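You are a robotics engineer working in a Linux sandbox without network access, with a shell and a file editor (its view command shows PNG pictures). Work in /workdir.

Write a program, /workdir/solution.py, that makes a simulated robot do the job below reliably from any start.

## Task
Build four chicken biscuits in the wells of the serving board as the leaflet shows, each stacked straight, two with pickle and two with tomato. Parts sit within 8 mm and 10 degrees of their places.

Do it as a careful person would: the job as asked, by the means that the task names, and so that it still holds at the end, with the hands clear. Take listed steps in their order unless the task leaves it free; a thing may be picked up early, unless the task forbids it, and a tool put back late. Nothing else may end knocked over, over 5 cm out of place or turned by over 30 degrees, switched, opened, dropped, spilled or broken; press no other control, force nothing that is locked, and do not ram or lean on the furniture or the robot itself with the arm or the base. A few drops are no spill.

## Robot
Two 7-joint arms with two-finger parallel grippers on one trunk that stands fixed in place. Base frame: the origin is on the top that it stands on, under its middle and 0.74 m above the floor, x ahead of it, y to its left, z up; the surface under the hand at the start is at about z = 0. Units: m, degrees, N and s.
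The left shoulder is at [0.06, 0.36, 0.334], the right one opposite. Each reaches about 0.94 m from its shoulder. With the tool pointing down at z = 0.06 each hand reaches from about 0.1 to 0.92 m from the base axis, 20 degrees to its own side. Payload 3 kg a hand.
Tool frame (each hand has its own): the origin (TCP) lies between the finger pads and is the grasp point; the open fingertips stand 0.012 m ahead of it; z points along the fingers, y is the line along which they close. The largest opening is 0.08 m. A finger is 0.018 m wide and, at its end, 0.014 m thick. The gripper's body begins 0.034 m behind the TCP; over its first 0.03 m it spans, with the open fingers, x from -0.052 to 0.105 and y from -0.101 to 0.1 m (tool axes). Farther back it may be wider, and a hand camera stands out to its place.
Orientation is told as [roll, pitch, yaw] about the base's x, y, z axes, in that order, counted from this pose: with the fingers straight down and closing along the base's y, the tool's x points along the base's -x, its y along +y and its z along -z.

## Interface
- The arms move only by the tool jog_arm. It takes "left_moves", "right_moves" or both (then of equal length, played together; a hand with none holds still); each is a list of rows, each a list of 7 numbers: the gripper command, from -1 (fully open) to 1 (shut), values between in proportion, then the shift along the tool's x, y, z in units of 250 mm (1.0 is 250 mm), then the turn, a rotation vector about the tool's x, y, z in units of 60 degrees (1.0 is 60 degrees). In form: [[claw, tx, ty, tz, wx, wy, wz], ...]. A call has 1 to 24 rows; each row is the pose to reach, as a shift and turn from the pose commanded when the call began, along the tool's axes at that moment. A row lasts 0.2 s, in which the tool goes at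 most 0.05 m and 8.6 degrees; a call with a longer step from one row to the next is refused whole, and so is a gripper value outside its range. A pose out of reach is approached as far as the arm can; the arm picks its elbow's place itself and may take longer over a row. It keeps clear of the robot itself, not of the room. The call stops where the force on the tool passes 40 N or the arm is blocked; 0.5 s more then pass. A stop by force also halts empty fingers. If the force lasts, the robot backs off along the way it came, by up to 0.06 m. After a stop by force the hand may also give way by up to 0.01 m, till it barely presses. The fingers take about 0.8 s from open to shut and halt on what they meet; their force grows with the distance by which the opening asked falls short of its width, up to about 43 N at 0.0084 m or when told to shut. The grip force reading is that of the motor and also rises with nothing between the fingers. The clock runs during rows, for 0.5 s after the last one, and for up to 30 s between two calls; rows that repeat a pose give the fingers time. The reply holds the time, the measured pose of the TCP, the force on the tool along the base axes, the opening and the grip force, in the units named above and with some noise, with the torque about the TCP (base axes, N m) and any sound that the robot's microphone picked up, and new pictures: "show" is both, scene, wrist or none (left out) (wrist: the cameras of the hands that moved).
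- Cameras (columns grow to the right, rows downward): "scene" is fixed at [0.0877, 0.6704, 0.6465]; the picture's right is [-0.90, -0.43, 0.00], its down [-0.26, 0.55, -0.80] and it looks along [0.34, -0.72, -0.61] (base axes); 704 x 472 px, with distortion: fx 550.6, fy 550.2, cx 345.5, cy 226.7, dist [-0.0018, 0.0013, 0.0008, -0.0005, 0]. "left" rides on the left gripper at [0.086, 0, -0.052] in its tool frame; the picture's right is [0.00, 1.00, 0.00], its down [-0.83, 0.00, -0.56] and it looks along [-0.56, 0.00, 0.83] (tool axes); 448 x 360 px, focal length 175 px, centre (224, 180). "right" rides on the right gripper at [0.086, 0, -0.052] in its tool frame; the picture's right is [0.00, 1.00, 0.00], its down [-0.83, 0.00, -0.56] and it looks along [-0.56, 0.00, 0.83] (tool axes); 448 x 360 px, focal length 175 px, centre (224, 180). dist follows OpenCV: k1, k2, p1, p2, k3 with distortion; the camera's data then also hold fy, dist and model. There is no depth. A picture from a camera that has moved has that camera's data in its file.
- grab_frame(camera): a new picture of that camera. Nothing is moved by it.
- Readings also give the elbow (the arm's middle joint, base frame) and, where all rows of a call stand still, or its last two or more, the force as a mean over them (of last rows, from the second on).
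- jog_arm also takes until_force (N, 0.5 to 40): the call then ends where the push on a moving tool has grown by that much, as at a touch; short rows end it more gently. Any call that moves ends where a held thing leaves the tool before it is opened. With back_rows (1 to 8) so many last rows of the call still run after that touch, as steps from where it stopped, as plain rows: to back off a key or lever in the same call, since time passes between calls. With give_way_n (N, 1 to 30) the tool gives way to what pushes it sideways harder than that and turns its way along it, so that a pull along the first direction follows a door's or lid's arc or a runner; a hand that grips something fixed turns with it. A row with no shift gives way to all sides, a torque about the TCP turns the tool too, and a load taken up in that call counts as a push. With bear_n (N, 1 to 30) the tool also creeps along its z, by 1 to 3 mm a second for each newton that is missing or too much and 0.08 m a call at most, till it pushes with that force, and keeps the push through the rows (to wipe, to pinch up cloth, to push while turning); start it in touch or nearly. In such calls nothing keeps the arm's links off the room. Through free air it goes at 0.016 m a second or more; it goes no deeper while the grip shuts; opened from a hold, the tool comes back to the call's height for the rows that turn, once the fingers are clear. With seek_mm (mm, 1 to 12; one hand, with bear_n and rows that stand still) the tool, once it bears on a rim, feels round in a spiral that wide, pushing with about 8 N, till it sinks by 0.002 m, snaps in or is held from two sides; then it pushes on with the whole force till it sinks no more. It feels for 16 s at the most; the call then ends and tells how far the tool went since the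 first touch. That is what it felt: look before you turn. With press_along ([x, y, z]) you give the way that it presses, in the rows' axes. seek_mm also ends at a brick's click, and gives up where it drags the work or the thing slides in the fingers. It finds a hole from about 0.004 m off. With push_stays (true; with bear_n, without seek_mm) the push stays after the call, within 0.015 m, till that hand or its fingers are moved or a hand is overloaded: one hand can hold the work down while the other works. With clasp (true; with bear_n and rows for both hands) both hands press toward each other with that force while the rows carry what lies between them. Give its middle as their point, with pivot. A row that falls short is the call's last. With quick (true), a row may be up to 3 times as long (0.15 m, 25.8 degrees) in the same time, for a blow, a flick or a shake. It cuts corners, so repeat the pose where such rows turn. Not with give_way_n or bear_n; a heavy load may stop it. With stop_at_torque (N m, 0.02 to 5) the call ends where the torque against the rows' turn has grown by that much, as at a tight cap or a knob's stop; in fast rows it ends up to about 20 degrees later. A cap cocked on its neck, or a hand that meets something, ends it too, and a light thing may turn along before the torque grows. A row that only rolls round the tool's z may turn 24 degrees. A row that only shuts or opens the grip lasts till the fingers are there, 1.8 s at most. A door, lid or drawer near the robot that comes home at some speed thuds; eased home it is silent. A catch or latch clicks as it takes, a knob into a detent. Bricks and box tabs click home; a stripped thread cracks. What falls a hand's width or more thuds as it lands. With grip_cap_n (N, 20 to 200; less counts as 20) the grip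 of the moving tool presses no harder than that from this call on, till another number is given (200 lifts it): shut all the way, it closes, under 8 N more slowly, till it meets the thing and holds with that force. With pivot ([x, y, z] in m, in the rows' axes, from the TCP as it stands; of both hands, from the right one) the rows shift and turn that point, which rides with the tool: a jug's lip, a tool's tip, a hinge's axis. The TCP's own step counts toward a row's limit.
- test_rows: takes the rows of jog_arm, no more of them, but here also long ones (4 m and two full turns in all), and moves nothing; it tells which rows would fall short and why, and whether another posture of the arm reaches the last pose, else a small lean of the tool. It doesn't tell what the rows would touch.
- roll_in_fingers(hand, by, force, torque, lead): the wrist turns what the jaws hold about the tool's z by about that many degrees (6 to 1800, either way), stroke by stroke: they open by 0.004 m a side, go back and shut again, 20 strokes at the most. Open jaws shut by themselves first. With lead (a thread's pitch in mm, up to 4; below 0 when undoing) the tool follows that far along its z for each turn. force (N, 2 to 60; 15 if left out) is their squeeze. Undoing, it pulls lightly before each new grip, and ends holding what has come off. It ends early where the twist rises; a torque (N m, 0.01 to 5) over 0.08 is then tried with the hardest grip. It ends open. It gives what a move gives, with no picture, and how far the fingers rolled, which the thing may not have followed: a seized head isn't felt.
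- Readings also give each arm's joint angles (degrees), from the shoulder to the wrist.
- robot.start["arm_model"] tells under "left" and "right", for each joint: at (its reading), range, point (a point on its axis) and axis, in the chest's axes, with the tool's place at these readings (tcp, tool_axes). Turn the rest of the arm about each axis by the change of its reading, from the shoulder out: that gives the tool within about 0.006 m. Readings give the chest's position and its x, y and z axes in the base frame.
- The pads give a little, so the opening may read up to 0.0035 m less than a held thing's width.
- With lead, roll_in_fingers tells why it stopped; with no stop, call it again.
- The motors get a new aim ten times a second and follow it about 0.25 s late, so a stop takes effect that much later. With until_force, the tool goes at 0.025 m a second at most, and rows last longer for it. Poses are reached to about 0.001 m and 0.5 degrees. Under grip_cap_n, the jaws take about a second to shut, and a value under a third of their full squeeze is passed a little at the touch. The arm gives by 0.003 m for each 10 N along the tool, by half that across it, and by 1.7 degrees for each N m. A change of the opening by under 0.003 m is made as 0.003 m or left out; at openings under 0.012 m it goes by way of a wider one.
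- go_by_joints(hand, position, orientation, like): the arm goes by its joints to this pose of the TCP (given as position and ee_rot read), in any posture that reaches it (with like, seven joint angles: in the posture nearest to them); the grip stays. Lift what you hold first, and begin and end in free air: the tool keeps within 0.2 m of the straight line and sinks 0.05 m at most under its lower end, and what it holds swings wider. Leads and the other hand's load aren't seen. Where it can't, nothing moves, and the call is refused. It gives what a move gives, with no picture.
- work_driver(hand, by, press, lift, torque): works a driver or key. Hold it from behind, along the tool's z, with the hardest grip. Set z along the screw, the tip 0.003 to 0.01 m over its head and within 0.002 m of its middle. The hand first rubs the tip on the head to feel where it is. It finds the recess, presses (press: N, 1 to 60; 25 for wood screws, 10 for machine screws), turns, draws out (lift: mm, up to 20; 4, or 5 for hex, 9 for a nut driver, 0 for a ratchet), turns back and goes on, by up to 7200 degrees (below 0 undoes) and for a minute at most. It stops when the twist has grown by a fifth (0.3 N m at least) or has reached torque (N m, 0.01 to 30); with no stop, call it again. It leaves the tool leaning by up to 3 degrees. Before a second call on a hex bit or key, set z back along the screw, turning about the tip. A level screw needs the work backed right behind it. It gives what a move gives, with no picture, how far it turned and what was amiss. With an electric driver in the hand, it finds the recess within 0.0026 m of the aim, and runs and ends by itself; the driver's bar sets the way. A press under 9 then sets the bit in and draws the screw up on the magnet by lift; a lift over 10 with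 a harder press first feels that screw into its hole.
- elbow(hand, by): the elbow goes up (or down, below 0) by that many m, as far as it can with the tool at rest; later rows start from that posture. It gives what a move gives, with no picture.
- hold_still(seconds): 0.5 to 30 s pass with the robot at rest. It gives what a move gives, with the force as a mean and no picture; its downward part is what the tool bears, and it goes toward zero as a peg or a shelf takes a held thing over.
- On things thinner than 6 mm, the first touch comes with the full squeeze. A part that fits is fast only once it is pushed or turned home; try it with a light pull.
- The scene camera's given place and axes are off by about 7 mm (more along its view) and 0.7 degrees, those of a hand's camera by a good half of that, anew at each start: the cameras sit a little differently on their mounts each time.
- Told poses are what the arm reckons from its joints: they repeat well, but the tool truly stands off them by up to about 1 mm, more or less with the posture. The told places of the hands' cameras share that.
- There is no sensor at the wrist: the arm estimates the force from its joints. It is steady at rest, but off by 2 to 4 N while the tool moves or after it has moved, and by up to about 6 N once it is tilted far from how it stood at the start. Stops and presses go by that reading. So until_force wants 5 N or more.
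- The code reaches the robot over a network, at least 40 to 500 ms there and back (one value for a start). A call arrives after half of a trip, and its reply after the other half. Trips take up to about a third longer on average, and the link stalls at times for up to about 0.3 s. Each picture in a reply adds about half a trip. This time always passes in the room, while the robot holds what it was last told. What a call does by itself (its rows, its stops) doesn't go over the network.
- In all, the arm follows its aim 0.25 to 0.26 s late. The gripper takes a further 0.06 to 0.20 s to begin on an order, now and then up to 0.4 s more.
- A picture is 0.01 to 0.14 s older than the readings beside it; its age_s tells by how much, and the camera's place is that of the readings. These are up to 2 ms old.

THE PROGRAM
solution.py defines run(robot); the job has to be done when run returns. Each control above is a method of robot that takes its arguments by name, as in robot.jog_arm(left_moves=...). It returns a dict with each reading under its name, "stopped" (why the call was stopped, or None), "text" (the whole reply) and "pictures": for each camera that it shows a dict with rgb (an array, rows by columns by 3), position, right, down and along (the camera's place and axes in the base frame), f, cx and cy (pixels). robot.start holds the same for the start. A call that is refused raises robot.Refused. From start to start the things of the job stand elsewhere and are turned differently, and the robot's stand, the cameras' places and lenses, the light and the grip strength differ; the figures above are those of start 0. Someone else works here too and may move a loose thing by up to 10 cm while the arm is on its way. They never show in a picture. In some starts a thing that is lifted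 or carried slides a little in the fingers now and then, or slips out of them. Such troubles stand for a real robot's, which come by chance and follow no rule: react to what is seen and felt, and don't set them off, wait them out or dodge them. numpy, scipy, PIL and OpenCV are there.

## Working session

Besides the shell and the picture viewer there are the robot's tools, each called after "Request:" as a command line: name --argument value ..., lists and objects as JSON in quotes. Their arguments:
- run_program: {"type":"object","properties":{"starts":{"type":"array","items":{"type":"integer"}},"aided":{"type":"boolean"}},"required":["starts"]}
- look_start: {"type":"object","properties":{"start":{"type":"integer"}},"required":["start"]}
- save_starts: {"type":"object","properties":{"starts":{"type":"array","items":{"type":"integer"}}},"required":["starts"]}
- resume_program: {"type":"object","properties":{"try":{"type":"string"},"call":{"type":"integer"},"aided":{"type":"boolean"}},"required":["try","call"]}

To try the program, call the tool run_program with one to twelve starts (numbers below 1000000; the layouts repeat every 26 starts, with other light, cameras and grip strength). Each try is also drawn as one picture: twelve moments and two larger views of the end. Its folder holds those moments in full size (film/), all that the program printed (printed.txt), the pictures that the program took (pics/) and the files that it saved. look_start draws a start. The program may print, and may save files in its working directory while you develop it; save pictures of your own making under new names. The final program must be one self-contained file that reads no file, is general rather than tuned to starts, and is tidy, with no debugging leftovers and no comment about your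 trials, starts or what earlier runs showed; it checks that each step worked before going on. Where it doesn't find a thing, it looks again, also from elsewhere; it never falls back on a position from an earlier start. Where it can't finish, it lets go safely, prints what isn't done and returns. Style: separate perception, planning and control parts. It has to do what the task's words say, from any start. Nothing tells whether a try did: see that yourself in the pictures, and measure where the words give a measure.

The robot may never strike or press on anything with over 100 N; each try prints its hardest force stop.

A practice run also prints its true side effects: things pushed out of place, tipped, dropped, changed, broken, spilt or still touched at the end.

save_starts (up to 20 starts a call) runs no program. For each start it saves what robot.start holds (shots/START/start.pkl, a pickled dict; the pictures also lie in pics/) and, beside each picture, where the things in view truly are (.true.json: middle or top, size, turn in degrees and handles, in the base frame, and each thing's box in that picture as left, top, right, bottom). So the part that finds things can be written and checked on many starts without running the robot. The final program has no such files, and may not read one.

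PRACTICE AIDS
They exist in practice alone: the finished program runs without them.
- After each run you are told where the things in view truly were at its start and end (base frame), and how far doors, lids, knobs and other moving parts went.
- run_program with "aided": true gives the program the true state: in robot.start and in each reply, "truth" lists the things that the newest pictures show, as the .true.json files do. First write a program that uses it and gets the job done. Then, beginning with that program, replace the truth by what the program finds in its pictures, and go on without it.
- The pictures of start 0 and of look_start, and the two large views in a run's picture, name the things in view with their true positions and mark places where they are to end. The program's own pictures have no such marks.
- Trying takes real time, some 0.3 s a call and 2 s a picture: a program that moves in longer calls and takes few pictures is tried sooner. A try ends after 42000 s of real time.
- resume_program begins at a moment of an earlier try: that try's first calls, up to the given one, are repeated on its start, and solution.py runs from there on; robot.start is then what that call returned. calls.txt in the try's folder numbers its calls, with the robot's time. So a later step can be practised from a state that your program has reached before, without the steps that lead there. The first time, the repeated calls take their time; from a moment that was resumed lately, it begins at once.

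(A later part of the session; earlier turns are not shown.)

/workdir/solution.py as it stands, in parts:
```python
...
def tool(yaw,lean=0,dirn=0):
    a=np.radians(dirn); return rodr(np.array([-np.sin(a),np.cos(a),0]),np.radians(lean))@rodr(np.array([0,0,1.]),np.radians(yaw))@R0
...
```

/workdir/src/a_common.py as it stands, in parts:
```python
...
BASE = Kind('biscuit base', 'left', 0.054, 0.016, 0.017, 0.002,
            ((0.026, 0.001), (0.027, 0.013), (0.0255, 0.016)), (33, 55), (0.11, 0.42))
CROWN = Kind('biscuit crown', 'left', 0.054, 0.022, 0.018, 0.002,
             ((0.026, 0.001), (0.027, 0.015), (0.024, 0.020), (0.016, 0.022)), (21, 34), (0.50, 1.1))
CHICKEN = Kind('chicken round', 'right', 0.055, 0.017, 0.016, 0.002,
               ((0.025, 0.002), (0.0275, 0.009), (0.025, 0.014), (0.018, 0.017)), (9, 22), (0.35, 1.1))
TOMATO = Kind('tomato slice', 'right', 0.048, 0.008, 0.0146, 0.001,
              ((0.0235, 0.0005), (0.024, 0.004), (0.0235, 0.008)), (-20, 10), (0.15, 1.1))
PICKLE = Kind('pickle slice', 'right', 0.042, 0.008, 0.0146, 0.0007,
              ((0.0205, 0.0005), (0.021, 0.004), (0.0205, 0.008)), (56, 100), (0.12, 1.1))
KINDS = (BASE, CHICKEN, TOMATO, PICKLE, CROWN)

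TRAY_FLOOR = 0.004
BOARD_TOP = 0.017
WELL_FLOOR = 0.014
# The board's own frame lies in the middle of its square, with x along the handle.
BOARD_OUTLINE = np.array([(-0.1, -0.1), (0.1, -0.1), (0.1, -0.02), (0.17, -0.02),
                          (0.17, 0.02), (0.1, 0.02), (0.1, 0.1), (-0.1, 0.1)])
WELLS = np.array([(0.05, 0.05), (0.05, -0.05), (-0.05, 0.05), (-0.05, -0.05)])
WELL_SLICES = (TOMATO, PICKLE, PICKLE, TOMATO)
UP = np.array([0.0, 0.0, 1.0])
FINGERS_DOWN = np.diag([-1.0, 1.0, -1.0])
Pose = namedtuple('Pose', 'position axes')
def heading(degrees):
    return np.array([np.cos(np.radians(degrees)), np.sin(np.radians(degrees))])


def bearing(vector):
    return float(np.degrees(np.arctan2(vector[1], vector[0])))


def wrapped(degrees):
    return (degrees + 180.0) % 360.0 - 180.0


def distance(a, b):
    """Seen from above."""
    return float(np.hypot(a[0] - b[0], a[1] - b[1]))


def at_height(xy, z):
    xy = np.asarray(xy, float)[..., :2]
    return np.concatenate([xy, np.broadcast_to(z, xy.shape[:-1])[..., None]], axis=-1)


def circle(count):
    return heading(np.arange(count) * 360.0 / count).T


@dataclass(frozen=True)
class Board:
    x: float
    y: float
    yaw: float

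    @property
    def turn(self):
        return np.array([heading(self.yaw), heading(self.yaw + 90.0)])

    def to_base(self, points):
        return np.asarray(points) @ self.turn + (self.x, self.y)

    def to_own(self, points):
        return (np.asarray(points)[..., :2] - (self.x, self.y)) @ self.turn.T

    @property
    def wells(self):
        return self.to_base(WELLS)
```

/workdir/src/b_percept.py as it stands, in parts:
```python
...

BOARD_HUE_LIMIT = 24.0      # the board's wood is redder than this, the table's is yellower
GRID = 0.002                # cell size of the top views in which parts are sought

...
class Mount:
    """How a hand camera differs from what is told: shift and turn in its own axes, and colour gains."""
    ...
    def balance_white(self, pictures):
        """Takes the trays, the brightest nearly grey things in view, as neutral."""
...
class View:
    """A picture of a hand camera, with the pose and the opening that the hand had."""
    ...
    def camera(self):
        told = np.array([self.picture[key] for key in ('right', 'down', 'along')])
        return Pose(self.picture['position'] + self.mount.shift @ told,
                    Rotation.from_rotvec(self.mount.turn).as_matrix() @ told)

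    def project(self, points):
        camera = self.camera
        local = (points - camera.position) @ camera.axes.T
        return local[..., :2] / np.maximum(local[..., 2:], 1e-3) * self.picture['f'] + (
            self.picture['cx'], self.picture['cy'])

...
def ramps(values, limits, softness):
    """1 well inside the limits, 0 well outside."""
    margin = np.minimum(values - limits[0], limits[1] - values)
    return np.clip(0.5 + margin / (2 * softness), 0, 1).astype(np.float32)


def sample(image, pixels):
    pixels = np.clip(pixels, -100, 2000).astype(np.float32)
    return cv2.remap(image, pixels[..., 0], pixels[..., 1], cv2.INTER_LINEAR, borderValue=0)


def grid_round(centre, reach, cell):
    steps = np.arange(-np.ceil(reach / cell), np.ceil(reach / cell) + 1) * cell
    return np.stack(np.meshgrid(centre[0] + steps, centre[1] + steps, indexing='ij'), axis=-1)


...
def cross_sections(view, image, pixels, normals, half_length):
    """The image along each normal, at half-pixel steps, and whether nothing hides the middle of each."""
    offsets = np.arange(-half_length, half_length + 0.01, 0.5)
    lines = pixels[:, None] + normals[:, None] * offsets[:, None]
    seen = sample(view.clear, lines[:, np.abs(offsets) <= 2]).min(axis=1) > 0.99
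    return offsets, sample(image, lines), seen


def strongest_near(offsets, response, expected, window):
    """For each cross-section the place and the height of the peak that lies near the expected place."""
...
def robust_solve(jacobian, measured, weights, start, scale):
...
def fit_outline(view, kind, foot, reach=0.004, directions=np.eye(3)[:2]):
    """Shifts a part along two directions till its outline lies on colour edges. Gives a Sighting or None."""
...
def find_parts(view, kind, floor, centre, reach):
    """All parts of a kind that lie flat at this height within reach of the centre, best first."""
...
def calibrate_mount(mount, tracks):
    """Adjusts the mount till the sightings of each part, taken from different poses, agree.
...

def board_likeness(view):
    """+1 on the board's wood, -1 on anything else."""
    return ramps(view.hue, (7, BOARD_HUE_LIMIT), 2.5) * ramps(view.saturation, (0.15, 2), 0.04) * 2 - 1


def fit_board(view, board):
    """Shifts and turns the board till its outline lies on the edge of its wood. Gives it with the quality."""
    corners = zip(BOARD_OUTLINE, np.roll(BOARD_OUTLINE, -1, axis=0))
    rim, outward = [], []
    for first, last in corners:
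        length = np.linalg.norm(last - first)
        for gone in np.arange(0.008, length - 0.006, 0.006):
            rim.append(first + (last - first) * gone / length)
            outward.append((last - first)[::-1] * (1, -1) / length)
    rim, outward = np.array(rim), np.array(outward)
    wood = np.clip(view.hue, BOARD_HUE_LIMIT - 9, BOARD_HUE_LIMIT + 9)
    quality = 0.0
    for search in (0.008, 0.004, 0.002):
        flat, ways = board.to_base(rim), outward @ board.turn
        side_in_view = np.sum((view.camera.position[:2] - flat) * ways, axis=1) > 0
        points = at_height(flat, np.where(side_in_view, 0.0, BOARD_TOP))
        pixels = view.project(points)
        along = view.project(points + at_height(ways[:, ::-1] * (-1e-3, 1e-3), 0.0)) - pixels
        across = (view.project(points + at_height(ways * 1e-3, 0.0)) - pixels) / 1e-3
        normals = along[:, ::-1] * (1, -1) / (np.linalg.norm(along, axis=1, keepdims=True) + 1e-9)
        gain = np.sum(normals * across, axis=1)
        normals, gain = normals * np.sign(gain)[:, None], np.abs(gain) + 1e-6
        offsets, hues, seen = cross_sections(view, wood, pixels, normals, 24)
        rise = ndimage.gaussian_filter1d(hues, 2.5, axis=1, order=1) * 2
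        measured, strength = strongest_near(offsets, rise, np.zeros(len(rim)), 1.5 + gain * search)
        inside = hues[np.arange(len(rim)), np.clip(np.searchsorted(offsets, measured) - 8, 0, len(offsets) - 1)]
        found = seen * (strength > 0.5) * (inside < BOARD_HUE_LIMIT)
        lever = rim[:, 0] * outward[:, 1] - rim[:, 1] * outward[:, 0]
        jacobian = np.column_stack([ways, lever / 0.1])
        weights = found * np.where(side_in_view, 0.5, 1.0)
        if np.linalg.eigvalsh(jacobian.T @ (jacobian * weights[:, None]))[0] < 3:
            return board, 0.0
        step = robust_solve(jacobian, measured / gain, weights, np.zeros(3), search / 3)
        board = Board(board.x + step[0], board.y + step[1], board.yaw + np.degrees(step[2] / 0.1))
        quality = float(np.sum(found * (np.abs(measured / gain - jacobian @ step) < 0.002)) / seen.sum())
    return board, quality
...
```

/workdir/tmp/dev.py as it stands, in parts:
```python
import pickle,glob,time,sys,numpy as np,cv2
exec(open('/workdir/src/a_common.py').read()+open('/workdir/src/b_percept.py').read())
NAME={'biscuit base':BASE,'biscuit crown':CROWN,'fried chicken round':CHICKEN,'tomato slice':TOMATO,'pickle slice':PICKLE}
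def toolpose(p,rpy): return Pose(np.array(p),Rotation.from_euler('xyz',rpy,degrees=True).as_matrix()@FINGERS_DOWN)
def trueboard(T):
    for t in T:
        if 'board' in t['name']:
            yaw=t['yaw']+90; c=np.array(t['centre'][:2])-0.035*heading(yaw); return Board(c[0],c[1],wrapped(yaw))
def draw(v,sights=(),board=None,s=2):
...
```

```bash
cd /workdir; python - <<'EOF'
p='src/a_common.py'; s=open(p).read()
s=s.replace("""TRAY_FLOOR = 0.004
BOARD_TOP""","""TRAY_FLOOR = 0.004
TRAY_RIM = 0.013
TRAY_HALF_SIZE = np.array([0.147, 0.104])
TRAY_RIM_WIDTH = 0.008
COB_TOP = 0.075
BOARD_TOP""")
s=s.replace("""class Board:
    x: float""",'''class Frame:
    """Where a flat thing lies on the table."""
    x: float''')
s=s.replace("""
    @property
    def wells(self):
        return self.to_base(WELLS)
""","")
open(p,'w').write(s)
p='src/b_percept.py'; s=open(p).read()
i=s.index("def board_likeness")
s=s[:i].replace("BOARD_HUE_LIMIT = 24.0      # the board's wood is redder than this, the table's is yellower\n","")+'''def board_likeness(view):
    """The board's wood is redder than the table's."""
    return ramps(view.hue, (4, 24), 4.5) * ramps(view.saturation, (0.15, 2), 0.04) * 2 - 1


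def tray_likeness(view):
    return ramps(view.saturation, (-1, 0.18), 0.08) * 2 - 1


Slab = namedtuple('Slab', 'outline top likeness')       # likeness: +1 on the thing, -1 beside it
BOARD = Slab(BOARD_OUTLINE, BOARD_TOP, board_likeness)
TRAY = Slab(TRAY_HALF_SIZE * [(-1, -1), (1, -1), (1, 1), (-1, 1)], TRAY_RIM, tray_likeness)


def points_along(outline):
    """Points on the straight stretches of an outline, with their outward normals."""
    points, normals = [], []
    for first, last in zip(outline, np.roll(outline, -1, axis=0)):
        length = np.linalg.norm(last - first)
        for gone in np.arange(0.012, length - 0.010, 0.006):
            points.append(first + (last - first) * gone / length)
            normals.append((last - first)[::-1] * (1, -1) / length)
    return np.array(points), np.array(normals)


def fit_slab(view, slab, frame):
    """Shifts and turns the board or a tray till its outline lies on its edge. Gives the frame and the quality."""
    rim, outward = points_along(slab.outline)
    likeness = slab.likeness(view)
    quality = 0.0
    for search in (0.008, 0.004, 0.002):
        flat, ways = frame.to_base(rim), outward @ frame.turn
        side_in_view = np.sum((view.camera.position[:2] - flat) * ways, axis=1) > 0
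        points = at_height(flat, np.where(side_in_view, 0.0, slab.top))
        pixels = view.project(points)
        along = view.project(points + at_height(ways[:, ::-1] * (-1e-3, 1e-3), 0.0)) - pixels
        across = (view.project(points + at_height(ways * 1e-3, 0.0)) - pixels) / 1e-3
        normals = along[:, ::-1] * (1, -1) / (np.linalg.norm(along, axis=1, keepdims=True) + 1e-9)
        gain = np.sum(normals * across, axis=1)
        normals, gain = normals * np.sign(gain)[:, None], np.abs(gain) + 1e-6
        offsets, sections, seen = cross_sections(view, likeness, pixels, normals, 24)
        fall = ndimage.gaussian_filter1d(sections, 2.5, axis=1, order=1) * -2
        measured, strength = strongest_near(offsets, fall, np.zeros(len(rim)), 1.5 + gain * search)
        found = seen * (strength > 0.18)
        lever = rim[:, 0] * outward[:, 1] - rim[:, 1] * outward[:, 0]
        jacobian = np.column_stack([ways, lever / 0.1])
        weights = found * np.where(side_in_view, 0.5, 1.0)
        if np.linalg.eigvalsh(jacobian.T @ (jacobian * weights[:, None]))[0] < 3:
            return frame, 0.0
        step = robust_solve(jacobian, measured / gain, weights, np.zeros(3), search / 3)
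        frame = Frame(frame.x + step[0], frame.y + step[1], frame.yaw + np.degrees(step[2] / 0.1))
        quality = float(np.sum(found * (np.abs(measured / gain - jacobian @ step) < 0.0025)) / seen.sum())
    return frame, quality


def find_slab(view, slab, centre, reach):
    """Seeks the board or a tray at any turn within reach of the centre. Gives its Frame or None."""
    cell, half = 0.005, 0.2
    cells = grid_round(centre, reach + half, cell)
    pixels = view.project(at_height(cells, 0.012))
    likeness = sample(slab.likeness(view), pixels) * (sample(view.clear, pixels) > 0.99)
    size = len(grid_round((0, 0), half, cell))
    band = np.ones((7, 7), np.uint8)
    best_score, best = -np.inf, None
    for yaw in range(0, 360, 3):
        corners = Frame(0.0, 0.0, yaw).to_base(slab.outline)[:, ::-1] / cell + size // 2
        shape = cv2.fillPoly(np.zeros((size, size), np.float32), [np.round(corners * 16).astype(np.int32)], 1, shift=4)
        template = 2 * shape - cv2.dilate(shape, band) - 0.8 * cv2.erode(shape, band)
        scores = cv2.matchTemplate(likeness, template, cv2.TM_CCORR)
        i, j = np.unravel_index(np.argmax(scores), scores.shape)
        if scores[i, j] > best_score:
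            best_score, best = scores[i, j], Frame(*cells[i + size // 2, j + size // 2], wrapped(yaw))
    frame, quality = fit_slab(view, slab, best)
    return frame if quality > 0.55 else None


def find_cobs(view, centre, reach):
    """Points on the table over which something yellow stands as tall as a corn cob."""
    yellow = ramps(view.hue, (36, 54), 2.0) * ramps(view.saturation, (0.5, 2), 0.05)
    yellow = cv2.morphologyEx(yellow, cv2.MORPH_CLOSE, np.ones((9, 9), np.uint8))
    cells = grid_round(centre, reach, 0.005)
    column = np.min([sample(yellow, view.project(at_height(cells, z))) for z in (0.015, 0.03, 0.045)], axis=0)
    return cells[cv2.morphologyEx(column, cv2.MORPH_OPEN, np.ones((3, 3), np.uint8)) > 0.5]


'''
open(p,'w').write(s)
EOF
cat > src/c_plan.py <<'EOF'
# ======================================================================================================
# Planning
# ======================================================================================================

SIDES = {'left': 1, 'right': -1}
SHOULDER = np.array([0.06, 0.36])
COLUMN_RADIUS = 0.085       # of the arm's own foot under its shoulder
FOLD_WITHIN = 0.305         # nearer to its column the hand picks only with the wrist folded over
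FINGER_TIP = 0.012
JAW_GAP = 0.008             # the jaws pass a part opened this much wider than it is
FINGER_SPOTS = np.array([(x, y) for x in (-0.009, 0.0, 0.009) for y in (0.0, 0.007, 0.014)])
BODY_SPOTS = np.array([(x, y, -0.034) for x in (-0.04, 0.0, 0.04) for y in (-0.101, -0.05, 0.0, 0.05, 0.101)]
                      + [(x, y, -0.04) for x in (0.07, 0.105) for y in (-0.022, 0.022)])

Grasp = namedtuple('Grasp', 'offset yaw lean folded cost')      # offset: from the part's foot to the TCP


@dataclass(eq=False)
class Part:
    kind: Kind
    foot: np.ndarray

    @property
    def top(self):
        return self.foot[2] + self.kind.height


@dataclass
class World:
    """What is known of the table."""
    board: Frame = None
    trays: dict = field(default_factory=dict)
    cobs: np.ndarray = field(default_factory=lambda: np.zeros((0, 2)))
    loose: list = field(default_factory=list)
    stacks: list = field(default_factory=lambda: [[] for _ in WELLS])

    @property
    def parts(self):
        return self.loose + [part for stack in self.stacks for part in stack]

    def place_in(self, well, level):
        """Where the foot of a stack's part belongs."""
        height = WELL_FLOOR + sum(kind.height for kind in recipe(well)[:level])
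        return at_height(self.board.to_base(WELLS[well]), height)

    def move_board(self, frame):
        """What is stacked on the board goes with it."""
        if self.board and abs(wrapped(frame.yaw - self.board.yaw)) < 90:
            for part in (part for stack in self.stacks for part in stack):
                part.foot = at_height(frame.to_base(self.board.to_own(part.foot)), part.foot[2])
        self.board = frame

    def floor_at(self, xy):
        if outline_gap(self.board.to_own(xy), BOARD_OUTLINE) < 0:
            in_well = np.linalg.norm(WELLS - self.board.to_own(xy), axis=1).min() < 0.004
            return WELL_FLOOR if in_well else BOARD_TOP
        if any(np.all(np.abs(tray.to_own(xy)) < TRAY_HALF_SIZE) for tray in self.trays.values()):
            return TRAY_FLOOR
        return 0.0

    def clearance(self, points, ignoring):
        """The least level gap between these points and whatever stands as high as they lie."""
        gaps = [0.1]
        for point in points:
            low = point[2] - 0.002
            gaps += [distance(point, part.foot) - part.kind.diameter / 2 for part in self.parts
                     if part is not ignoring and part.top > low]
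            if low < TRAY_RIM:
                gaps += [abs(outline_gap(tray.to_own(point), TRAY.outline) + TRAY_RIM_WIDTH / 2) - TRAY_RIM_WIDTH / 2
                         for tray in self.trays.values()]
            if point[2] < BOARD_TOP:
                gaps.append(outline_gap(self.board.to_own(point), BOARD_OUTLINE))
            if low < COB_TOP and len(self.cobs):
                gaps.append(np.linalg.norm(self.cobs - point[:2], axis=1).min() - 0.005)
        return min(gaps)

    def carry_height(self):
        """For the TCP, so that a held part passes over everything on the board and the trays."""
        return max([BOARD_TOP] + [part.top for part in self.parts]) + 0.04


def recipe(well):
    return BASE, CHICKEN, WELL_SLICES[well], CROWN


def outline_gap(xy, outline):
    """Below zero inside the outline."""
    return -cv2.pointPolygonTest((outline * 1000).astype(np.float32), (xy[0] * 1000.0, xy[1] * 1000.0), True) / 1000


def shoulder_of(hand):
    return SHOULDER * (1, SIDES[hand])


def hand_pose(position, yaw=0.0, lean=0.0):
    """At yaw 0 the camera is on the robot's side of the fingers; a lean above 0 raises the camera."""
    turn = Rotation.from_euler('ZY', (yaw, lean), degrees=True).as_matrix()
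    return Pose(np.array(position, float), turn @ FINGERS_DOWN)


def own_side_pose(hand, x, y, z, yaw=0.0, lean=0.0):
    """A pose told for the left hand, mirrored for the right one."""
    return hand_pose((x, SIDES[hand] * y, z), SIDES[hand] * yaw, lean)


def raised(pose, z):
    return Pose(at_height(pose.position, z), pose.axes)


def path_between(start, goal, shoulder, step):
    """Poses along the straight line, bent outward where it would pass too near the arm's own column."""
    turn = Rotation.from_matrix(goal.axes @ start.axes.T).as_rotvec(degrees=True)
    count = int(max(1, np.ceil(np.linalg.norm(goal.position - start.position) / step),
                    np.ceil(np.linalg.norm(turn) / 7.5)))
    nearest = min(distance(start.position, shoulder), distance(goal.position, shoulder), 0.32)
    poses = []
    for share in np.arange(1, count + 1) / count:
        position = start.position + share * (goal.position - start.position)
        position[:2] = shoulder + (position[:2] - shoulder) * max(1.0, nearest / distance(position, shoulder))
        poses.append(Pose(position, Rotation.from_rotvec(share * turn, degrees=True).as_matrix() @ start.axes))
    return poses


def plan_grasps(world, hand, part):
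    """Ways to take a part by its rim, the best first."""
    shoulder = shoulder_of(hand)
    radius, outward = distance(part.foot, shoulder), bearing(part.foot[:2] - shoulder)
    folded = radius < FOLD_WITHIN and abs(outward) < 72 and part.foot[2] < WELL_FLOOR
    stances = [(0.0, 0.0)]
    if folded and radius < 0.175:
        stances += [(0.005, 0.0), (0.006, -8.0), (0.007, -15.0), (0.008, -19.0), (0.010, -23.0)]
    grasps = []
    for off_centre, lean in stances:
        for turn in np.arange(-80, 81, 10.0):
            yaw = turn + (outward + 180 if folded else 0)
            lift = part.kind.grasp_height + 0.009 * np.sin(np.radians(-lean))
            offset = at_height(-heading(yaw) * off_centre, lift)
            pose = hand_pose(part.foot + offset, yaw, lean)
            cost = abs(turn) / 90 + off_centre * 100 - lean / 4 + crowding(world, hand, part, pose)
            grasps.append(Grasp(offset, yaw, lean, folded, cost))
    return sorted(grasps, key=lambda grasp: grasp.cost)


def crowding(world, hand, part, pose):
    """Grows as the fingers or the hand come near anything but the part."""
    finger = at_height(FINGER_SPOTS + (0, (part.kind.diameter + JAW_GAP) / 2), FINGER_TIP)
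    fingers = pose.position + np.concatenate([finger, finger * (1, -1, 1)]) @ pose.axes.T
    body = pose.position + BODY_SPOTS @ pose.axes.T
    to_column = np.linalg.norm(body[:, :2] - shoulder_of(hand), axis=1).min() - COLUMN_RADIUS
    to_post = body[:, 0].min() - 0.09 if np.abs(body[:, 1]).min() < 0.05 else 0.1
    to_leaflet = max(0.51, part.foot[0] + 0.055) - body[:, 0].max()
    finger_gap = world.clearance(fingers, part)
    body_gap = min(world.clearance(body, part), to_column, to_post, to_leaflet)
    return (max(0.0, 0.005 - finger_gap) / 0.004) ** 2 + (max(0.0, 0.015 - body_gap) / 0.008) ** 2


def plan_placing_yaws(world, hand, part, place):
    """Turns of the hand for setting a part down, the best first."""
    def cost(yaw):
        pose = hand_pose(place + UP * part.kind.grasp_height, yaw)
        return abs(yaw) / 90 + crowding(world, hand, Part(part.kind, place), pose)
    return sorted(SIDES[hand] * np.arange(-90, 46, 15.0), key=cost)


def free_spot(world, hand, part):
    """A clear place on the same floor, as near as may be, where the part can be taken with the hand upright."""
    spots = [at_height(xy, part.foot[2]) for xy in grid_round(part.foot, 0.12, 0.01).reshape(-1, 2)
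             if distance(xy, shoulder_of(hand)) > 0.19 and world.floor_at(xy) == part.foot[2]]
    for spot in sorted(spots, key=lambda spot: distance(spot, part.foot)):
        if world.clearance(spot + at_height(circle(16) * part.kind.diameter / 2, 0.001), part) > 0.016:
            return spot
    return None


EOF
cat > src/d_control.py <<'EOF'
# ======================================================================================================
# Control
# ======================================================================================================

FULL_OPENING = 0.08
SQUEEZE = 0.0022            # the smallest change of the opening that the jaws make; it holds without denting
MAX_ROWS = 24


class Trouble(Exception):
    """A step did not work, and the job has to look again."""


class Hand:
    """One arm with its gripper and its camera."""

    def __init__(self, robot, name):
        self.robot, self.name = robot, name
        self.reading = robot.start
        self.asked_opening = FULL_OPENING
        self.mount = Mount()
        self.folded = False

    @property
    def pose(self):
        turn = Rotation.from_euler('xyz', self.reading[self.name + '_ee_rot'], degrees=True).as_matrix()
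        return Pose(np.array(self.reading[self.name + '_position'], float), turn @ FINGERS_DOWN)

    @property
    def opening(self):
        return self.reading[self.name + '_grip_width']

    def _rows(self, poses):
        here = self.pose
        claw = 1 - 2 * self.asked_opening / FULL_OPENING
        rows = [[claw, *((pose.position - here.position) @ here.axes / 0.25),
                 *(Rotation.from_matrix(here.axes.T @ pose.axes).as_rotvec(degrees=True) / 60)] for pose in poses]
        return {self.name + '_moves': np.array(rows).tolist()}

    def can_reach(self, *poses):
        return 'every row is in reach' in self.robot.test_rows(**self._rows(poses))['text']

    def move(self, *goals, step=0.04, **options):
        """Goes through the goals, and on where a call only ended because a held part seemed to leave."""
        goals = list(goals)
        for _ in range(8 + len(goals)):
            path, ends = [], []
            for goal in goals:
                path += path_between(path[-1] if path else self.pose, goal, shoulder_of(self.name), step)
                ends.append(len(path))
            rows = (path + path[-1:])[:MAX_ROWS]
            self.reading = self.robot.jog_arm(**self._rows(rows), **options)
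            stopped = self.reading['stopped']
            if stopped and 'left the tool' not in stopped:
                raise Trouble(f'the {self.name} hand was stopped: {stopped}')
            if stopped:
                self.on_leaving()
            elif len(path) < MAX_ROWS:
                break
            done = np.argmin([pose_gap(self.pose, pose) for pose in rows]) + 1
            goals = [goal for goal, end in zip(goals, ends) if end > done] or goals[-1:]
        if pose_gap(self.pose, goals[-1]) > 0.006:
            raise Trouble(f'the {self.name} hand did not reach its goal')

    def on_leaving(self):
        self.lost_at = self.pose

    def grip(self, opening):
        self.asked_opening = float(opening)
        self.reading = self.robot.jog_arm(**self._rows([self.pose]))

    def squeeze(self, kind):
        """Closes almost up to the part, then by the least step."""
        self.grip(kind.diameter + kind.pre_gap)
        self.grip(self.opening - SQUEEZE)

    def photograph(self):
        return self.robot.grab_frame(camera=self.name)['pictures'][self.name], self.pose, self.opening

    def look(self):
        picture, pose, opening = self.photograph()
        return View(picture, self.mount, pose, opening)

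    def set_folded(self, folded):
        """Folds the wrist over or back. That happens in the free air beside the board."""
        if folded == self.folded:
            return
        shoulder = shoulder_of('left')
        gates = {False: (own_side_pose(self.name, *(shoulder + 0.35 * heading(-25)), 0.14, -25),
                         [25, -10, 0, 165, 0, 25, 0]),
                 True: (own_side_pose(self.name, *(shoulder + 0.28 * heading(-20)), 0.105, 160),
                        [58, 13, -45, 147, -157, -25, -27])}
        entry, (goal, posture) = gates[self.folded][0], gates[folded]
        level = self.pose.position[2]
        self.move(raised(entry, min(max(level, 0.06), entry.position[2]) if self.folded else entry.position[2]), entry,
                  step=0.03)
        orientation = Rotation.from_matrix(goal.axes @ FINGERS_DOWN).as_euler('xyz', degrees=True)
        for _ in range(4):
            self.reading = self.robot.go_by_joints(hand=self.name, position=goal.position.tolist(),
                                                   orientation=orientation.tolist(), like=posture)
            if pose_gap(self.pose, goal) < 0.006:
                self.folded = folded
                return
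            self.on_leaving()
        raise Trouble(f'the {self.name} wrist did not turn over')


def pose_gap(a, b):
    """A degree counts as a millimetre."""
    turn = Rotation.from_matrix(a.axes.T @ b.axes).magnitude()
    return float(np.linalg.norm(a.position - b.position) + np.degrees(turn) / 1000)


EOF
cat > src/e_job.py <<'EOF'
# ======================================================================================================
# The job
# ======================================================================================================

PARK = (0.40, 0.38, 0.25)
TRAY_VIEW = (0.34, 0.26, 0.19, 0, 30)
BOARD_VIEW = (0.34, 0.02, 0.19, 0, 30)
CALIBRATION_VIEWS = (TRAY_VIEW, (0.37, 0.30, 0.13, 45, 20), (0.33, 0.20, 0.13, -55, 20), BOARD_VIEW)
HOVER = 0.036               # over the grasp
GUARD_FORCE = 10


def group_sightings(sightings):
    tracks = []
    for sighting in sightings:
        for track in tracks:
            if track[0].kind is sighting.kind and distance(track[0].foot, sighting.foot) < 0.025:
                track.append(sighting)
                break
        else:
            tracks.append([sighting])
    return tracks


class Job:
    def __init__(self, robot):
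        self.robot = robot
        self.hands = {name: Hand(robot, name) for name in SIDES}
        self.world = World()

    # ---------------------------------------------------------------------------------------- looking

    def park(self, hand):
        hand.set_folded(False)
        pose = own_side_pose(hand.name, *PARK)
        hand.move(raised(pose, max(PARK[2], hand.pose.position[2])), pose, step=0.045)

    def calibrate(self, hand):
        shots = []
        for pose in CALIBRATION_VIEWS:
            hand.move(own_side_pose(hand.name, *pose))
            shots.append(hand.photograph())
        hand.mount.balance_white([picture for picture, _, _ in shots[:3]])
        centre = np.array([0.3, 0.25 * SIDES[hand.name]])
        for _ in range(3):
            views = [View(picture, hand.mount, pose, opening) for picture, pose, opening in shots]
            tracks = group_sightings([s for view in views for kind in KINDS if kind.hand == hand.name
                                      for s in find_parts(view, kind, TRAY_FLOOR, centre, 0.28) if s.quality > 0.65])
            tracks = [track for track in tracks if len(track) > 1]
            calibrate_mount(hand.mount, tracks)
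        self.world.move_board(find_slab(views[-1], BOARD, np.array([0.28, 0.0]), 0.2))
        self.world.trays[hand.name] = find_slab(views[0], TRAY, centre, 0.15)
        if hand.name == 'right':
            self.world.cobs = find_cobs(views[0], centre, 0.35)
        self.world.loose += [Part(track[0].kind, np.median([s.foot for s in track], axis=0)) for track in tracks]

    def look_at_board(self, hand, held=None):
        hand.set_folded(False)
        hand.move(raised(hand.pose, max(hand.pose.position[2], self.world.carry_height())),
                  own_side_pose(hand.name, *BOARD_VIEW))
        view = hand.look()
        board = find_slab(view, BOARD, np.array([0.28, 0.0]), 0.2)
        if board is None:
            raise Trouble('the board was not found')
        self.world.move_board(board)
        return view

    def look_for_loose(self, hand, kind):
        hand.set_folded(False)
        hand.grip(FULL_OPENING)
        world = self.world
        sightings = []
        for pose in (TRAY_VIEW, (0.36, 0.14, 0.21, 0, 30), BOARD_VIEW):
            hand.move(raised(hand.pose, max(hand.pose.position[2], world.carry_height())),
                      own_side_pose(hand.name, *pose))
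            view = hand.look()
            for floor in (0.0, TRAY_FLOOR, BOARD_TOP):
                sightings += [s for s in find_parts(view, kind, floor, np.array([0.3, 0.1 * SIDES[hand.name]]), 0.38)
                              if abs(world.floor_at(s.foot) - floor) < 0.0035 and s.quality > 0.65]
        world.loose = [part for part in world.loose if part.kind is not kind]
        for track in group_sightings(sightings):
            foot = np.median([s.foot for s in track], axis=0)
            if all(distance(foot, part.foot) > 0.02 for part in world.parts):
                world.loose.append(Part(kind, foot))

    # ---------------------------------------------------------------------------------------- handling

    def travel(self, hand, goal, step=0.04):
        """Up, across and down to a pose in the free air."""
        height = 0.06 if hand.folded else self.world.carry_height()
        here = hand.pose
        goals = [raised(here, height)] if here.position[2] < height - 0.005 else []
        if goal.position[2] < height - 0.005 or (hand.folded and here.position[2] > height + 0.005):
            goals += [raised(here, height)] * hand.folded + [raised(goal, height)]
        hand.move(*goals, goal, step=step)

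    def choose_grasp(self, hand, part):
        grasps = plan_grasps(self.world, hand.name, part)
        hand.set_folded(grasps[0].folded)
        for grasp in grasps[:60]:
            pose = hand_pose(part.foot + grasp.offset, grasp.yaw, grasp.lean)
            if hand.can_reach(raised(pose, pose.position[2] + HOVER), pose):
                return grasp
        raise Trouble(f'a {part.kind.name} is out of reach')

    def pick(self, hand, part):
        """Takes the part and lifts it a little. Gives the grasp."""
        kind = part.kind
        for _ in range(4):
            grasp = self.choose_grasp(hand, part)
            hand.asked_opening = kind.diameter + JAW_GAP
            self.travel(hand, hand_pose(part.foot + grasp.offset + UP * HOVER, grasp.yaw, grasp.lean))
            sightings = find_parts(hand.look(), kind, part.foot[2], part.foot, 0.02)
            if not sightings:
                raise Trouble(f'a {kind.name} is no longer where it was')
            moved, part.foot = distance(sightings[0].foot, part.foot), sightings[0].foot
            if moved < 0.006:
                break
        pose = hand_pose(part.foot + grasp.offset, grasp.yaw, grasp.lean)
        above = raised(pose, pose.position[2] + HOVER)
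        hand.move(raised(pose, part.top + FINGER_TIP + 0.008))
        hand.move(pose, step=0.005, until_force=GUARD_FORCE)
        hand.look()
        hand.squeeze(kind)
        hand.look()
        hand.move(above, step=0.012)
        return grasp

    def held_offset(self, view, kind, grasp):
        """From the held part's foot to the TCP, in the tool's axes."""
        foot = view.tool.position + view.tool.axes @ (self.nominal)
        return fit_outline(view, kind, foot, 0.008, view.tool.axes.T[:2])

    def set_down(self, hand, kind, pose):
        hand.move(raised(pose, pose.position[2] + 0.012), step=0.02)
        hand.move(raised(pose, pose.position[2] + 0.0005), step=0.004, until_force=GUARD_FORCE)
        hand.look()
        hand.grip(kind.diameter + JAW_GAP)
        hand.move(raised(pose, pose.position[2] + HOVER), step=0.015)

    def bring(self, hand, part, well, level):
        world, kind = self.world, part.kind
        grasp = self.pick(hand, part)
        if grasp.lean:
            spot = free_spot(world, hand.name, part)
            pose = hand_pose(spot + grasp.offset, grasp.yaw, grasp.lean)
            hand.move(raised(pose, pose.position[2] + HOVER), step=0.02)
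            self.set_down(hand, kind, pose)
            part.foot = spot
            grasp = self.pick(hand, part)
        world.loose.remove(part)
        hand.look()
        offset = -grasp.offset @ hand.pose.axes
        hand.set_folded(False)
        place = world.place_in(well, level)
        for yaw in plan_placing_yaws(world, hand.name, part, place):
            pose = hand_pose(place, yaw)
            pose = Pose(place - pose.axes @ offset, pose.axes)
            over = Pose(pose.position + at_height(heading(yaw) * 0.025, 0.045), pose.axes)
            if hand.can_reach(over, pose):
                break
        self.travel(hand, over, step=0.03)
        view = hand.look()
        held = fit_outline(view, kind, view.tool.position + view.tool.axes @ offset, 0.008, view.tool.axes.T[:2])
        if held is None or held.quality < 0.5:
            raise Trouble(f'a {kind.name} was lost')
        offset = (held.foot - view.tool.position) @ view.tool.axes * (1, 0, 1)
        pose = Pose(place - pose.axes @ offset, pose.axes)
        hand.move(raised(pose, over.position[2]))
        self.set_down(hand, kind, pose)
        hand.move(over)
        sightings = find_parts(hand.look(), kind, place[2], place, 0.02)
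        if not sightings:
            raise Trouble(f'a {kind.name} is not on its stack')
        part.foot = sightings[0].foot
        world.stacks[well].append(part)

    def build_layer(self, level):
        world = self.world
        hand = self.hands[recipe(0)[level].hand]
        self.look_at_board(hand)
        for _ in range(8):
            wells = [well for well, stack in enumerate(world.stacks) if len(stack) == level]
            if not wells:
                break
            kinds = [recipe(well)[level] for well in wells]
            parts = [part for part in world.loose if part.kind in kinds]
            if not parts:
                self.look_for_loose(hand, kinds[0])
                continue
            part = max(parts, key=lambda part: distance(part.foot, shoulder_of(hand.name)))
            well = max((w for w, kind in zip(wells, kinds) if kind is part.kind),
                       key=lambda w: distance(world.place_in(w, level), shoulder_of(hand.name)))
            try:
                self.bring(hand, part, well, level)
            except Trouble as trouble:
                self.note(trouble)
                self.look_for_loose(hand, part.kind)
        self.look_at_board(hand)
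        self.park(hand)

    def note(self, trouble):
        print(trouble)

    def do(self):
        for hand in self.hands.values():
            self.park(hand)
        for name in ('right', 'left'):
            self.calibrate(self.hands[name])
            if name == 'right':
                self.park(self.hands[name])
        for level in range(4):
            self.build_layer(level)


def run(robot):
    Job(robot).do()
EOF
cat > src/z_dev.py <<'EOF'


# ---------------- development recorder (not part of the final program)
import pickle as _pk, sys as _sys, traceback as _tb
_out = open('out.txt', 'w')
def say(*a): print(*a, file=_out, flush=True)
_REC = []
_TN = {'biscuit base': BASE, 'biscuit crown': CROWN, 'fried chicken round': CHICKEN, 'tomato slice': TOMATO, 'pickle slice': PICKLE}
class _Spy:
    def __init__(s, r): s._r = r; s.start = r.start; s.Refused = r.Refused; s.n = 0; s.t = 0; s.truth = None
    def __getattr__(s, name):
        f = getattr(s._r, name)
        def call(**k):
            s.n += 1
            L = f(**k)
            s.t = L.get('time_s', s.t)
            if L.get('truth') is not None and L.get('pictures'): s.truth = L['truth']
            who = _sys._getframe(1); chain = []
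            while who and len(chain) < 4: chain.append(who.f_code.co_name); who = who.f_back
            odd = [x for x in L if 'reach' in x or 'sound' in x]
            if name != 'test_rows' and (L.get('stopped') or odd):
                h = k.get('hand') or [x for x in k if 'moves' in x][0].split('_')[0]
                say('  !! call', s.n, name, '<'.join(chain), 't', s.t, L.get('stopped'), [(x, L[x]) for x in odd], L.get(h + '_position'), L.get(h + '_contact_force'))
            return L
        return call
_photo = Hand.photograph
def _photograph(self):
    res = _photo(self); spy = self.robot
    who = _sys._getframe(1)
    if who.f_code.co_name == 'look': who = who.f_back
    tag = '%s:%d' % (who.f_code.co_name, who.f_lineno); pose = res[1]
    kind = who.f_locals.get('kind')
    _REC.append(dict(n=spy.n, t=spy.t, tag=tag, hand=self.name, pic=res[0], pos=pose.position, axes=pose.axes, opening=res[2], truth=spy.truth,
                     kind=getattr(kind, 'name', None), mount=(self.mount.shift, self.mount.turn, self.mount.gains)))
    msg = ''
    T = [t for t in spy.truth or [] if t['name'] in _TN and (kind is None or _TN[t['name']] is kind)]
    if T and kind:
        t = min(T, key=lambda t: np.linalg.norm(np.array(t['centre']) - pose.position))
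        rel = (np.array(t['centre']) - pose.position) @ pose.axes * 1000
        msg = '%s %s rel %s tilt %s size %s' % (t['name'][-8:], t['centre'], rel.round(1).tolist(), t['tilt'], t['size'])
    say('   ', spy.n, tag, 't %.0f' % spy.t, self.name[0], pose.position.round(4).tolist(), 'w', res[2], 'F', self.reading[self.name + '_gripper_force'], msg)
    return res
Hand.photograph = _photograph
Job.note = lambda self, e: say('TROUBLE', self.robot.n, e)
_choose = Job.choose_grasp
def _cg(self, hand, part):
    g = _choose(self, hand, part)
    say('  grasp', part.kind.name, part.foot.round(4).tolist(), 'r %.3f' % distance(part.foot, shoulder_of(hand.name)), 'off %.0f yaw %.0f lean %.0f fold %d cost %.2f' % (np.hypot(*g.offset[:2]) * 1000, g.yaw, g.lean, g.folded, g.cost))
    return g
Job.choose_grasp = _cg
_run = run
def run(robot):
    try: _run(_Spy(robot))
    except Exception: say(_tb.format_exc())
    for r in _REC: r['pic'] = dict(r['pic'], rgb=cv2.imencode('.png', r['pic']['rgb'])[1])
    _pk.dump(_REC, open('rec.pkl', 'wb'))
EOF
cat > mk.sh <<'EOF'
cd /workdir; if [ "$1" = final ]; then cat src/[a-e]_*.py > solution.py; else cat src/[a-e]_*.py src/z_dev.py > solution.py; fi; python -m py_compile solution.py && wc -l solution.py
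EOF
sh mk.sh
sed -i 's/Board(c\[0\]/Frame(c[0]/' tmp/dev.py; sed -i "s#+open('/workdir/src/b_percept.py').read())#+open('/workdir/src/b_percept.py').read()+open('/workdir/src/c_plan.py').read())#" tmp/dev.py
cat > tmp/t6.py <<'EOF'
exec(open('/workdir/tmp/dev.py').read())
rec=pickle.load(open(f'runs/018_start12/rec.pkl','rb'))
M={'left':Mount(np.array([-2.5,-0.8,3.9])/1000,np.radians([0.15,-0.38,0.28])),'right':Mount(np.array([-4.6,-1.6,-3.1])/1000,np.radians([-0.11,0.27,-0.26]))}
W=World()
for h in M:
    R=[r for r in rec if r['hand']==h]; M[h].balance_white([r['pic'] for r in R[:3]])
    V=[View(r['pic'],M[h],toolpose(r['p'],r['rpy']),0.08) for r in R]
    c=np.array([0.3,0.25*SIDES[h]]); t0=time.time()
    W.trays[h]=find_slab(V[0],TRAY,c,0.15); W.board=find_slab(V[3],BOARD,np.array([0.28,0]),0.2); print(W.trays[h],W.board,time.time()-t0)
    cobs=find_cobs(V[0],c,0.35); print(len(cobs), cobs[:,1].max() if len(cobs) else None)
    if h=='right': W.cobs=cobs
    W.loose+=[Part(k,s.foot) for k in KINDS if k.hand==h for s in find_parts(V[0],k,TRAY_FLOOR,c,0.28)]
for p in W.loose:
    t0=time.time(); G=plan_grasps(W,p.kind.hand,p); g=G[0]
    print(p.kind.name,p.foot.round(3),'r %.3f'%distance(p.foot,shoulder_of(p.kind.hand)),'yaw %.0f lean %.0f f%d cost %.2f'%(g.yaw,g.lean,g.folded,g.cost),'%.2fs'%(time.time()-t0))
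print(plan_placing_yaws(W,'left',W.loose[0],W.place_in(2,0)))
EOF
python tmp/t6.py
```

```text
970 solution.py
Frame(x=np.float64(0.2834790222848247), y=np.float64(0.33099105789510924), yaw=np.float64(173.22062971877378)) Frame(x=np.float64(0.294979901509815), y=np.float64(0.0536056629887448), yaw=np.float64(5.22477777226982)) 0.2349863052368164
0 None
Frame(x=np.float64(0.26234785728693544), y=np.float64(-0.18172841358736216), yaw=np.float64(0.35242380074300333)) Frame(x=np.float64(0.2954364055685342), y=np.float64(0.0530748364324952), yaw=np.float64(5.10791028943609)) 0.2260606288909912
574 -0.345
biscuit base [0.243 0.286 0.004] r 0.198 yaw 138 lean 0 f1 cost 0.23 0.03s
biscuit base [0.313 0.277 0.004] r 0.266 yaw 132 lean 0 f1 cost 0.33 0.03s
biscuit base [0.382 0.269 0.004] r 0.335 yaw 20 lean 0 f0 cost 0.91 0.03s
biscuit base [0.174 0.295 0.004] r 0.131 yaw 140 lean 0 f1 cost 1.38 0.16s
biscuit crown [0.325 0.375 0.004] r 0.265 yaw 203 lean 0 f1 cost 0.29 0.03s
biscuit crown [0.187 0.392 0.004] r 0.131 yaw 204 lean 0 f1 cost 1.19 0.16s
biscuit crown [0.256 0.384 0.004] r 0.198 yaw 207 lean 0 f1 cost 0.25 0.03s
chicken round [ 0.367 -0.13   0.004] r 0.384 yaw -30 lean 0 f0 cost 1.08 0.03s
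chicken round [ 0.297 -0.131  0.004] r 0.330 yaw -40 lean 0 f0 cost 0.45 0.03s
chicken round [ 0.227 -0.131  0.004] r 0.283 yaw 234 lean 0 f1 cost 0.00 0.03s
chicken round [ 0.158 -0.131  0.004] r 0.249 yaw 177 lean 0 f1 cost 2.98 0.03s
tomato slice [ 0.298 -0.231  0.004] r 0.270 yaw 199 lean 0 f1 cost 0.21 0.03s
tomato slice [ 0.227 -0.231  0.004] r 0.211 yaw 228 lean 0 f1 cost 0.12 0.03s
pickle slice [ 0.158 -0.232  0.004] r 0.161 yaw 213 lean 0 f1 cost 0.22 0.17s
pickle slice [ 0.368 -0.231  0.004] r 0.334 yaw -20 lean 0 f0 cost 0.22 0.03s
[np.float64(0.0), np.float64(-15.0), np.float64(15.0), np.float64(-30.0), np.float64(30.0), np.float64(-45.0), np.float64(45.0), np.float64(-60.0), np.float64(-75.0), np.float64(-90.0)]
```

```bash
cd /workdir; python - <<'EOF'
p='src/c_plan.py'; s=open(p).read()
s=s.replace("""            cost = abs(turn) / 90 + off_centre * 100 - lean / 4 + crowding(world, hand, part, pose)
            grasps.append(Grasp(offset, yaw, lean, folded, cost))
""","""            if distance(pose.position, shoulder) > NEAREST_REACH + lean / 1000:
                cost = abs(turn) / 90 + off_centre * 100 - lean / 4 + crowding(world, hand, part, pose)
                grasps.append(Grasp(offset, yaw, lean, folded, cost))
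""").replace("FINGER_TIP = 0.012\n","NEAREST_REACH = 0.155       # with the hand upright; each degree of outward lean gains a millimetre\nFINGER_TIP = 0.012\n")
open(p,'w').write(s)
EOF
sh mk.sh
```

```text
972 solution.py
```

Request:
run_program --starts '[0,12,6]' --aided true

```text
start 0: the program ran to its end; ended at 405 s after 330 calls; force stops 0; side effects: none; picture: runs/019_start0/film.png
truly, at the start (base frame, m): serving board middle [0.322, -0.05, 0.009], turned -82.0 degrees; biscuit base middle [0.202, 0.161, 0.012], turned -95.0 degrees; fried chicken round middle [0.232, -0.25, 0.013], turned -58.0 degrees; pickle slice middle [0.234, -0.35, 0.008], turned -27.0 degrees; biscuit crown middle [0.211, 0.261, 0.015], turned -2.0 degrees; biscuit base middle [0.272, 0.155, 0.012], turned -28.0 degrees; fried chicken round middle [0.302, -0.248, 0.013], turned 9.0 degrees; tomato slice middle [0.304, -0.348, 0.008], turned 40.0 degrees; biscuit crown middle [0.281, 0.254, 0.015], turned 65.0 degrees; biscuit base middle [0.341, 0.148, 0.012], turned 39.0 degrees; fried chicken round middle [0.372, -0.246, 0.013], turned 76.0 degrees; tomato slice middle [0.374, -0.346, 0.008], turned 107.0 degrees; biscuit crown middle [0.35, 0.248, 0.015], turned 132.0 degrees; biscuit base middle [0.411, 0.142, 0.012], turned 106.0 degrees; fried chicken round middle [0.442, -0.245, 0.013], turned 143.0 degrees; pickle slice middle [0.444, -0.345, 0.008], turned 174.0 degrees
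truly, at the end (base frame, m): serving board middle [0.322, -0.05, 0.009], turned -82.0 degrees; biscuit base middle [0.202, 0.161, 0.012], turned -95.0 degrees; fried chicken round middle [0.232, -0.25, 0.013], turned -58.0 degrees; pickle slice middle [0.234, -0.35, 0.008], turned -27.0 degrees; biscuit crown middle [0.211, 0.261, 0.015], turned -2.0 degrees; biscuit base middle [0.272, 0.155, 0.012], turned -28.0 degrees; fried chicken round middle [0.302, -0.248, 0.013], turned 9.0 degrees; tomato slice middle [0.304, -0.348, 0.008], turned 40.0 degrees; biscuit crown middle [0.281, 0.254, 0.015], turned 65.0 degrees; biscuit base middle [0.34, 0.15, 0.012], turned 40.0 degrees; fried chicken round middle [0.372, -0.246, 0.013], turned 76.0 degrees; tomato slice middle [0.374, -0.346, 0.008], turned 107.0 degrees; biscuit crown middle [0.35, 0.248, 0.015], turned 132.0 degrees; biscuit base middle [0.342, -0.098, 0.022], turned 86.0 degrees; fried chicken round middle [0.34, -0.097, 0.038], turned 144.0 degrees; pickle slice middle [0.342, -0.098, 0.051], turned 174.0 degrees

start 12: the program ran to its end; ended at 62 s after 46 calls; force stops 0; side effects: none; picture: runs/019_start12/film.png
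truly, at the start (base frame, m): serving board middle [0.33, 0.057, 0.009], turned -85.0 degrees; biscuit base middle [0.174, 0.295, 0.012], turned -97.0 degrees; fried chicken round middle [0.157, -0.132, 0.013], turned -59.0 degrees; pickle slice middle [0.158, -0.232, 0.008], turned -28.0 degrees; biscuit crown middle [0.186, 0.394, 0.015], turned -4.0 degrees; biscuit base middle [0.244, 0.286, 0.012], turned -30.0 degrees; fried chicken round middle [0.227, -0.131, 0.013], turned 8.0 degrees; tomato slice middle [0.228, -0.231, 0.008], turned 39.0 degrees; biscuit crown middle [0.256, 0.385, 0.015], turned 63.0 degrees; biscuit base middle [0.313, 0.278, 0.012], turned 37.0 degrees; fried chicken round middle [0.297, -0.131, 0.013], turned 75.0 degrees; tomato slice middle [0.298, -0.231, 0.008], turned 106.0 degrees; biscuit crown middle [0.325, 0.377, 0.015], turned 130.0 degrees; biscuit base middle [0.383, 0.269, 0.012], turned 104.0 degrees; fried chicken round middle [0.367, -0.13, 0.013], turned 142.0 degrees; pickle slice middle [0.368, -0.23, 0.008], turned 173.0 degrees
truly, at the end (base frame, m): serving board middle [0.33, 0.057, 0.009], turned -85.0 degrees; biscuit base middle [0.174, 0.295, 0.012], turned -97.0 degrees; fried chicken round middle [0.157, -0.132, 0.013], turned -59.0 degrees; pickle slice middle [0.158, -0.232, 0.008], turned -28.0 degrees; biscuit crown middle [0.186, 0.394, 0.015], turned -4.0 degrees; biscuit base middle [0.244, 0.286, 0.012], turned -30.0 degrees; fried chicken round middle [0.227, -0.131, 0.013], turned 8.0 degrees; tomato slice middle [0.228, -0.231, 0.008], turned 39.0 degrees; biscuit crown middle [0.256, 0.385, 0.015], turned 63.0 degrees; biscuit base middle [0.313, 0.278, 0.012], turned 37.0 degrees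; fried chicken round middle [0.297, -0.131, 0.013], turned 75.0 degrees; tomato slice middle [0.298, -0.231, 0.008], turned 106.0 degrees; biscuit crown middle [0.325, 0.377, 0.015], turned 130.0 degrees; biscuit base middle [0.349, 0.008, 0.022], turned 84.0 degrees; fried chicken round middle [0.367, -0.13, 0.013], turned 142.0 degrees; pickle slice middle [0.368, -0.23, 0.008], turned 173.0 degrees

start 6: the program ran to its end; ended at 36 s after 21 calls; force stops 0; side effects: none; picture: runs/019_start6/film.png
truly, at the start (base frame, m): serving board middle [0.359, 0.001, 0.009], turned -88.0 degrees; biscuit base middle [0.2, 0.24, 0.012], turned -91.0 degrees; biscuit crown middle [0.202, 0.34, 0.015], turned 2.0 degrees; biscuit base middle [0.27, 0.239, 0.012], turned -24.0 degrees; fried chicken round middle [0.3, -0.185, 0.013], turned 10.0 degrees; tomato slice middle [0.304, -0.285, 0.008], turned 41.0 degrees; biscuit crown middle [0.272, 0.339, 0.015], turned 69.0 degrees; biscuit base middle [0.34, 0.237, 0.012], turned 43.0 degrees; fried chicken round middle [0.37, -0.183, 0.013], turned 77.0 degrees; tomato slice middle [0.374, -0.283, 0.008], turned 108.0 degrees; biscuit crown middle [0.342, 0.337, 0.015], turned 136.0 degrees; biscuit base middle [0.41, 0.236, 0.012], turned 110.0 degrees; fried chicken round middle [0.44, -0.181, 0.013], turned 144.0 degrees; pickle slice middle [0.444, -0.281, 0.008], turned 175.0 degrees; biscuit crown middle [0.411, 0.336, 0.015], turned -157.0 degrees; corn cob middle [0.417, -0.414, 0.038], turned 110.0 degrees
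truly, at the end (base frame, m): serving board middle [0.359, 0.001, 0.009], turned -88.0 degrees; biscuit base middle [0.2, 0.24, 0.012], turned -91.0 degrees; fried chicken round middle [0.23, -0.188, 0.013], turned -57.0 degrees; pickle slice middle [0.234, -0.288, 0.008], turned -26.0 degrees; biscuit crown middle [0.202, 0.34, 0.015], turned 2.0 degrees; biscuit base middle [0.27, 0.239, 0.012], turned -24.0 degrees; fried chicken round middle [0.3, -0.185, 0.013], turned 10.0 degrees; tomato slice middle [0.304, -0.285, 0.008], turned 41.0 degrees; biscuit crown middle [0.272, 0.339, 0.015], turned 69.0 degrees; biscuit base middle [0.34, 0.237, 0.012], turned 43.0 degrees; fried chicken round middle [0.37, -0.183, 0.013], turned 77.0 degrees; tomato slice middle [0.374, -0.283, 0.008], turned 108.0 degrees; biscuit crown middle [0.342, 0.337, 0.015], turned 136.0 degrees; biscuit base middle [0.41, 0.236, 0.012], turned 110.0 degrees; fried chicken round middle [0.44, -0.181, 0.013], turned 144.0 degrees; pickle slice middle [0.444, -0.281, 0.008], turned 175.0 degrees
```

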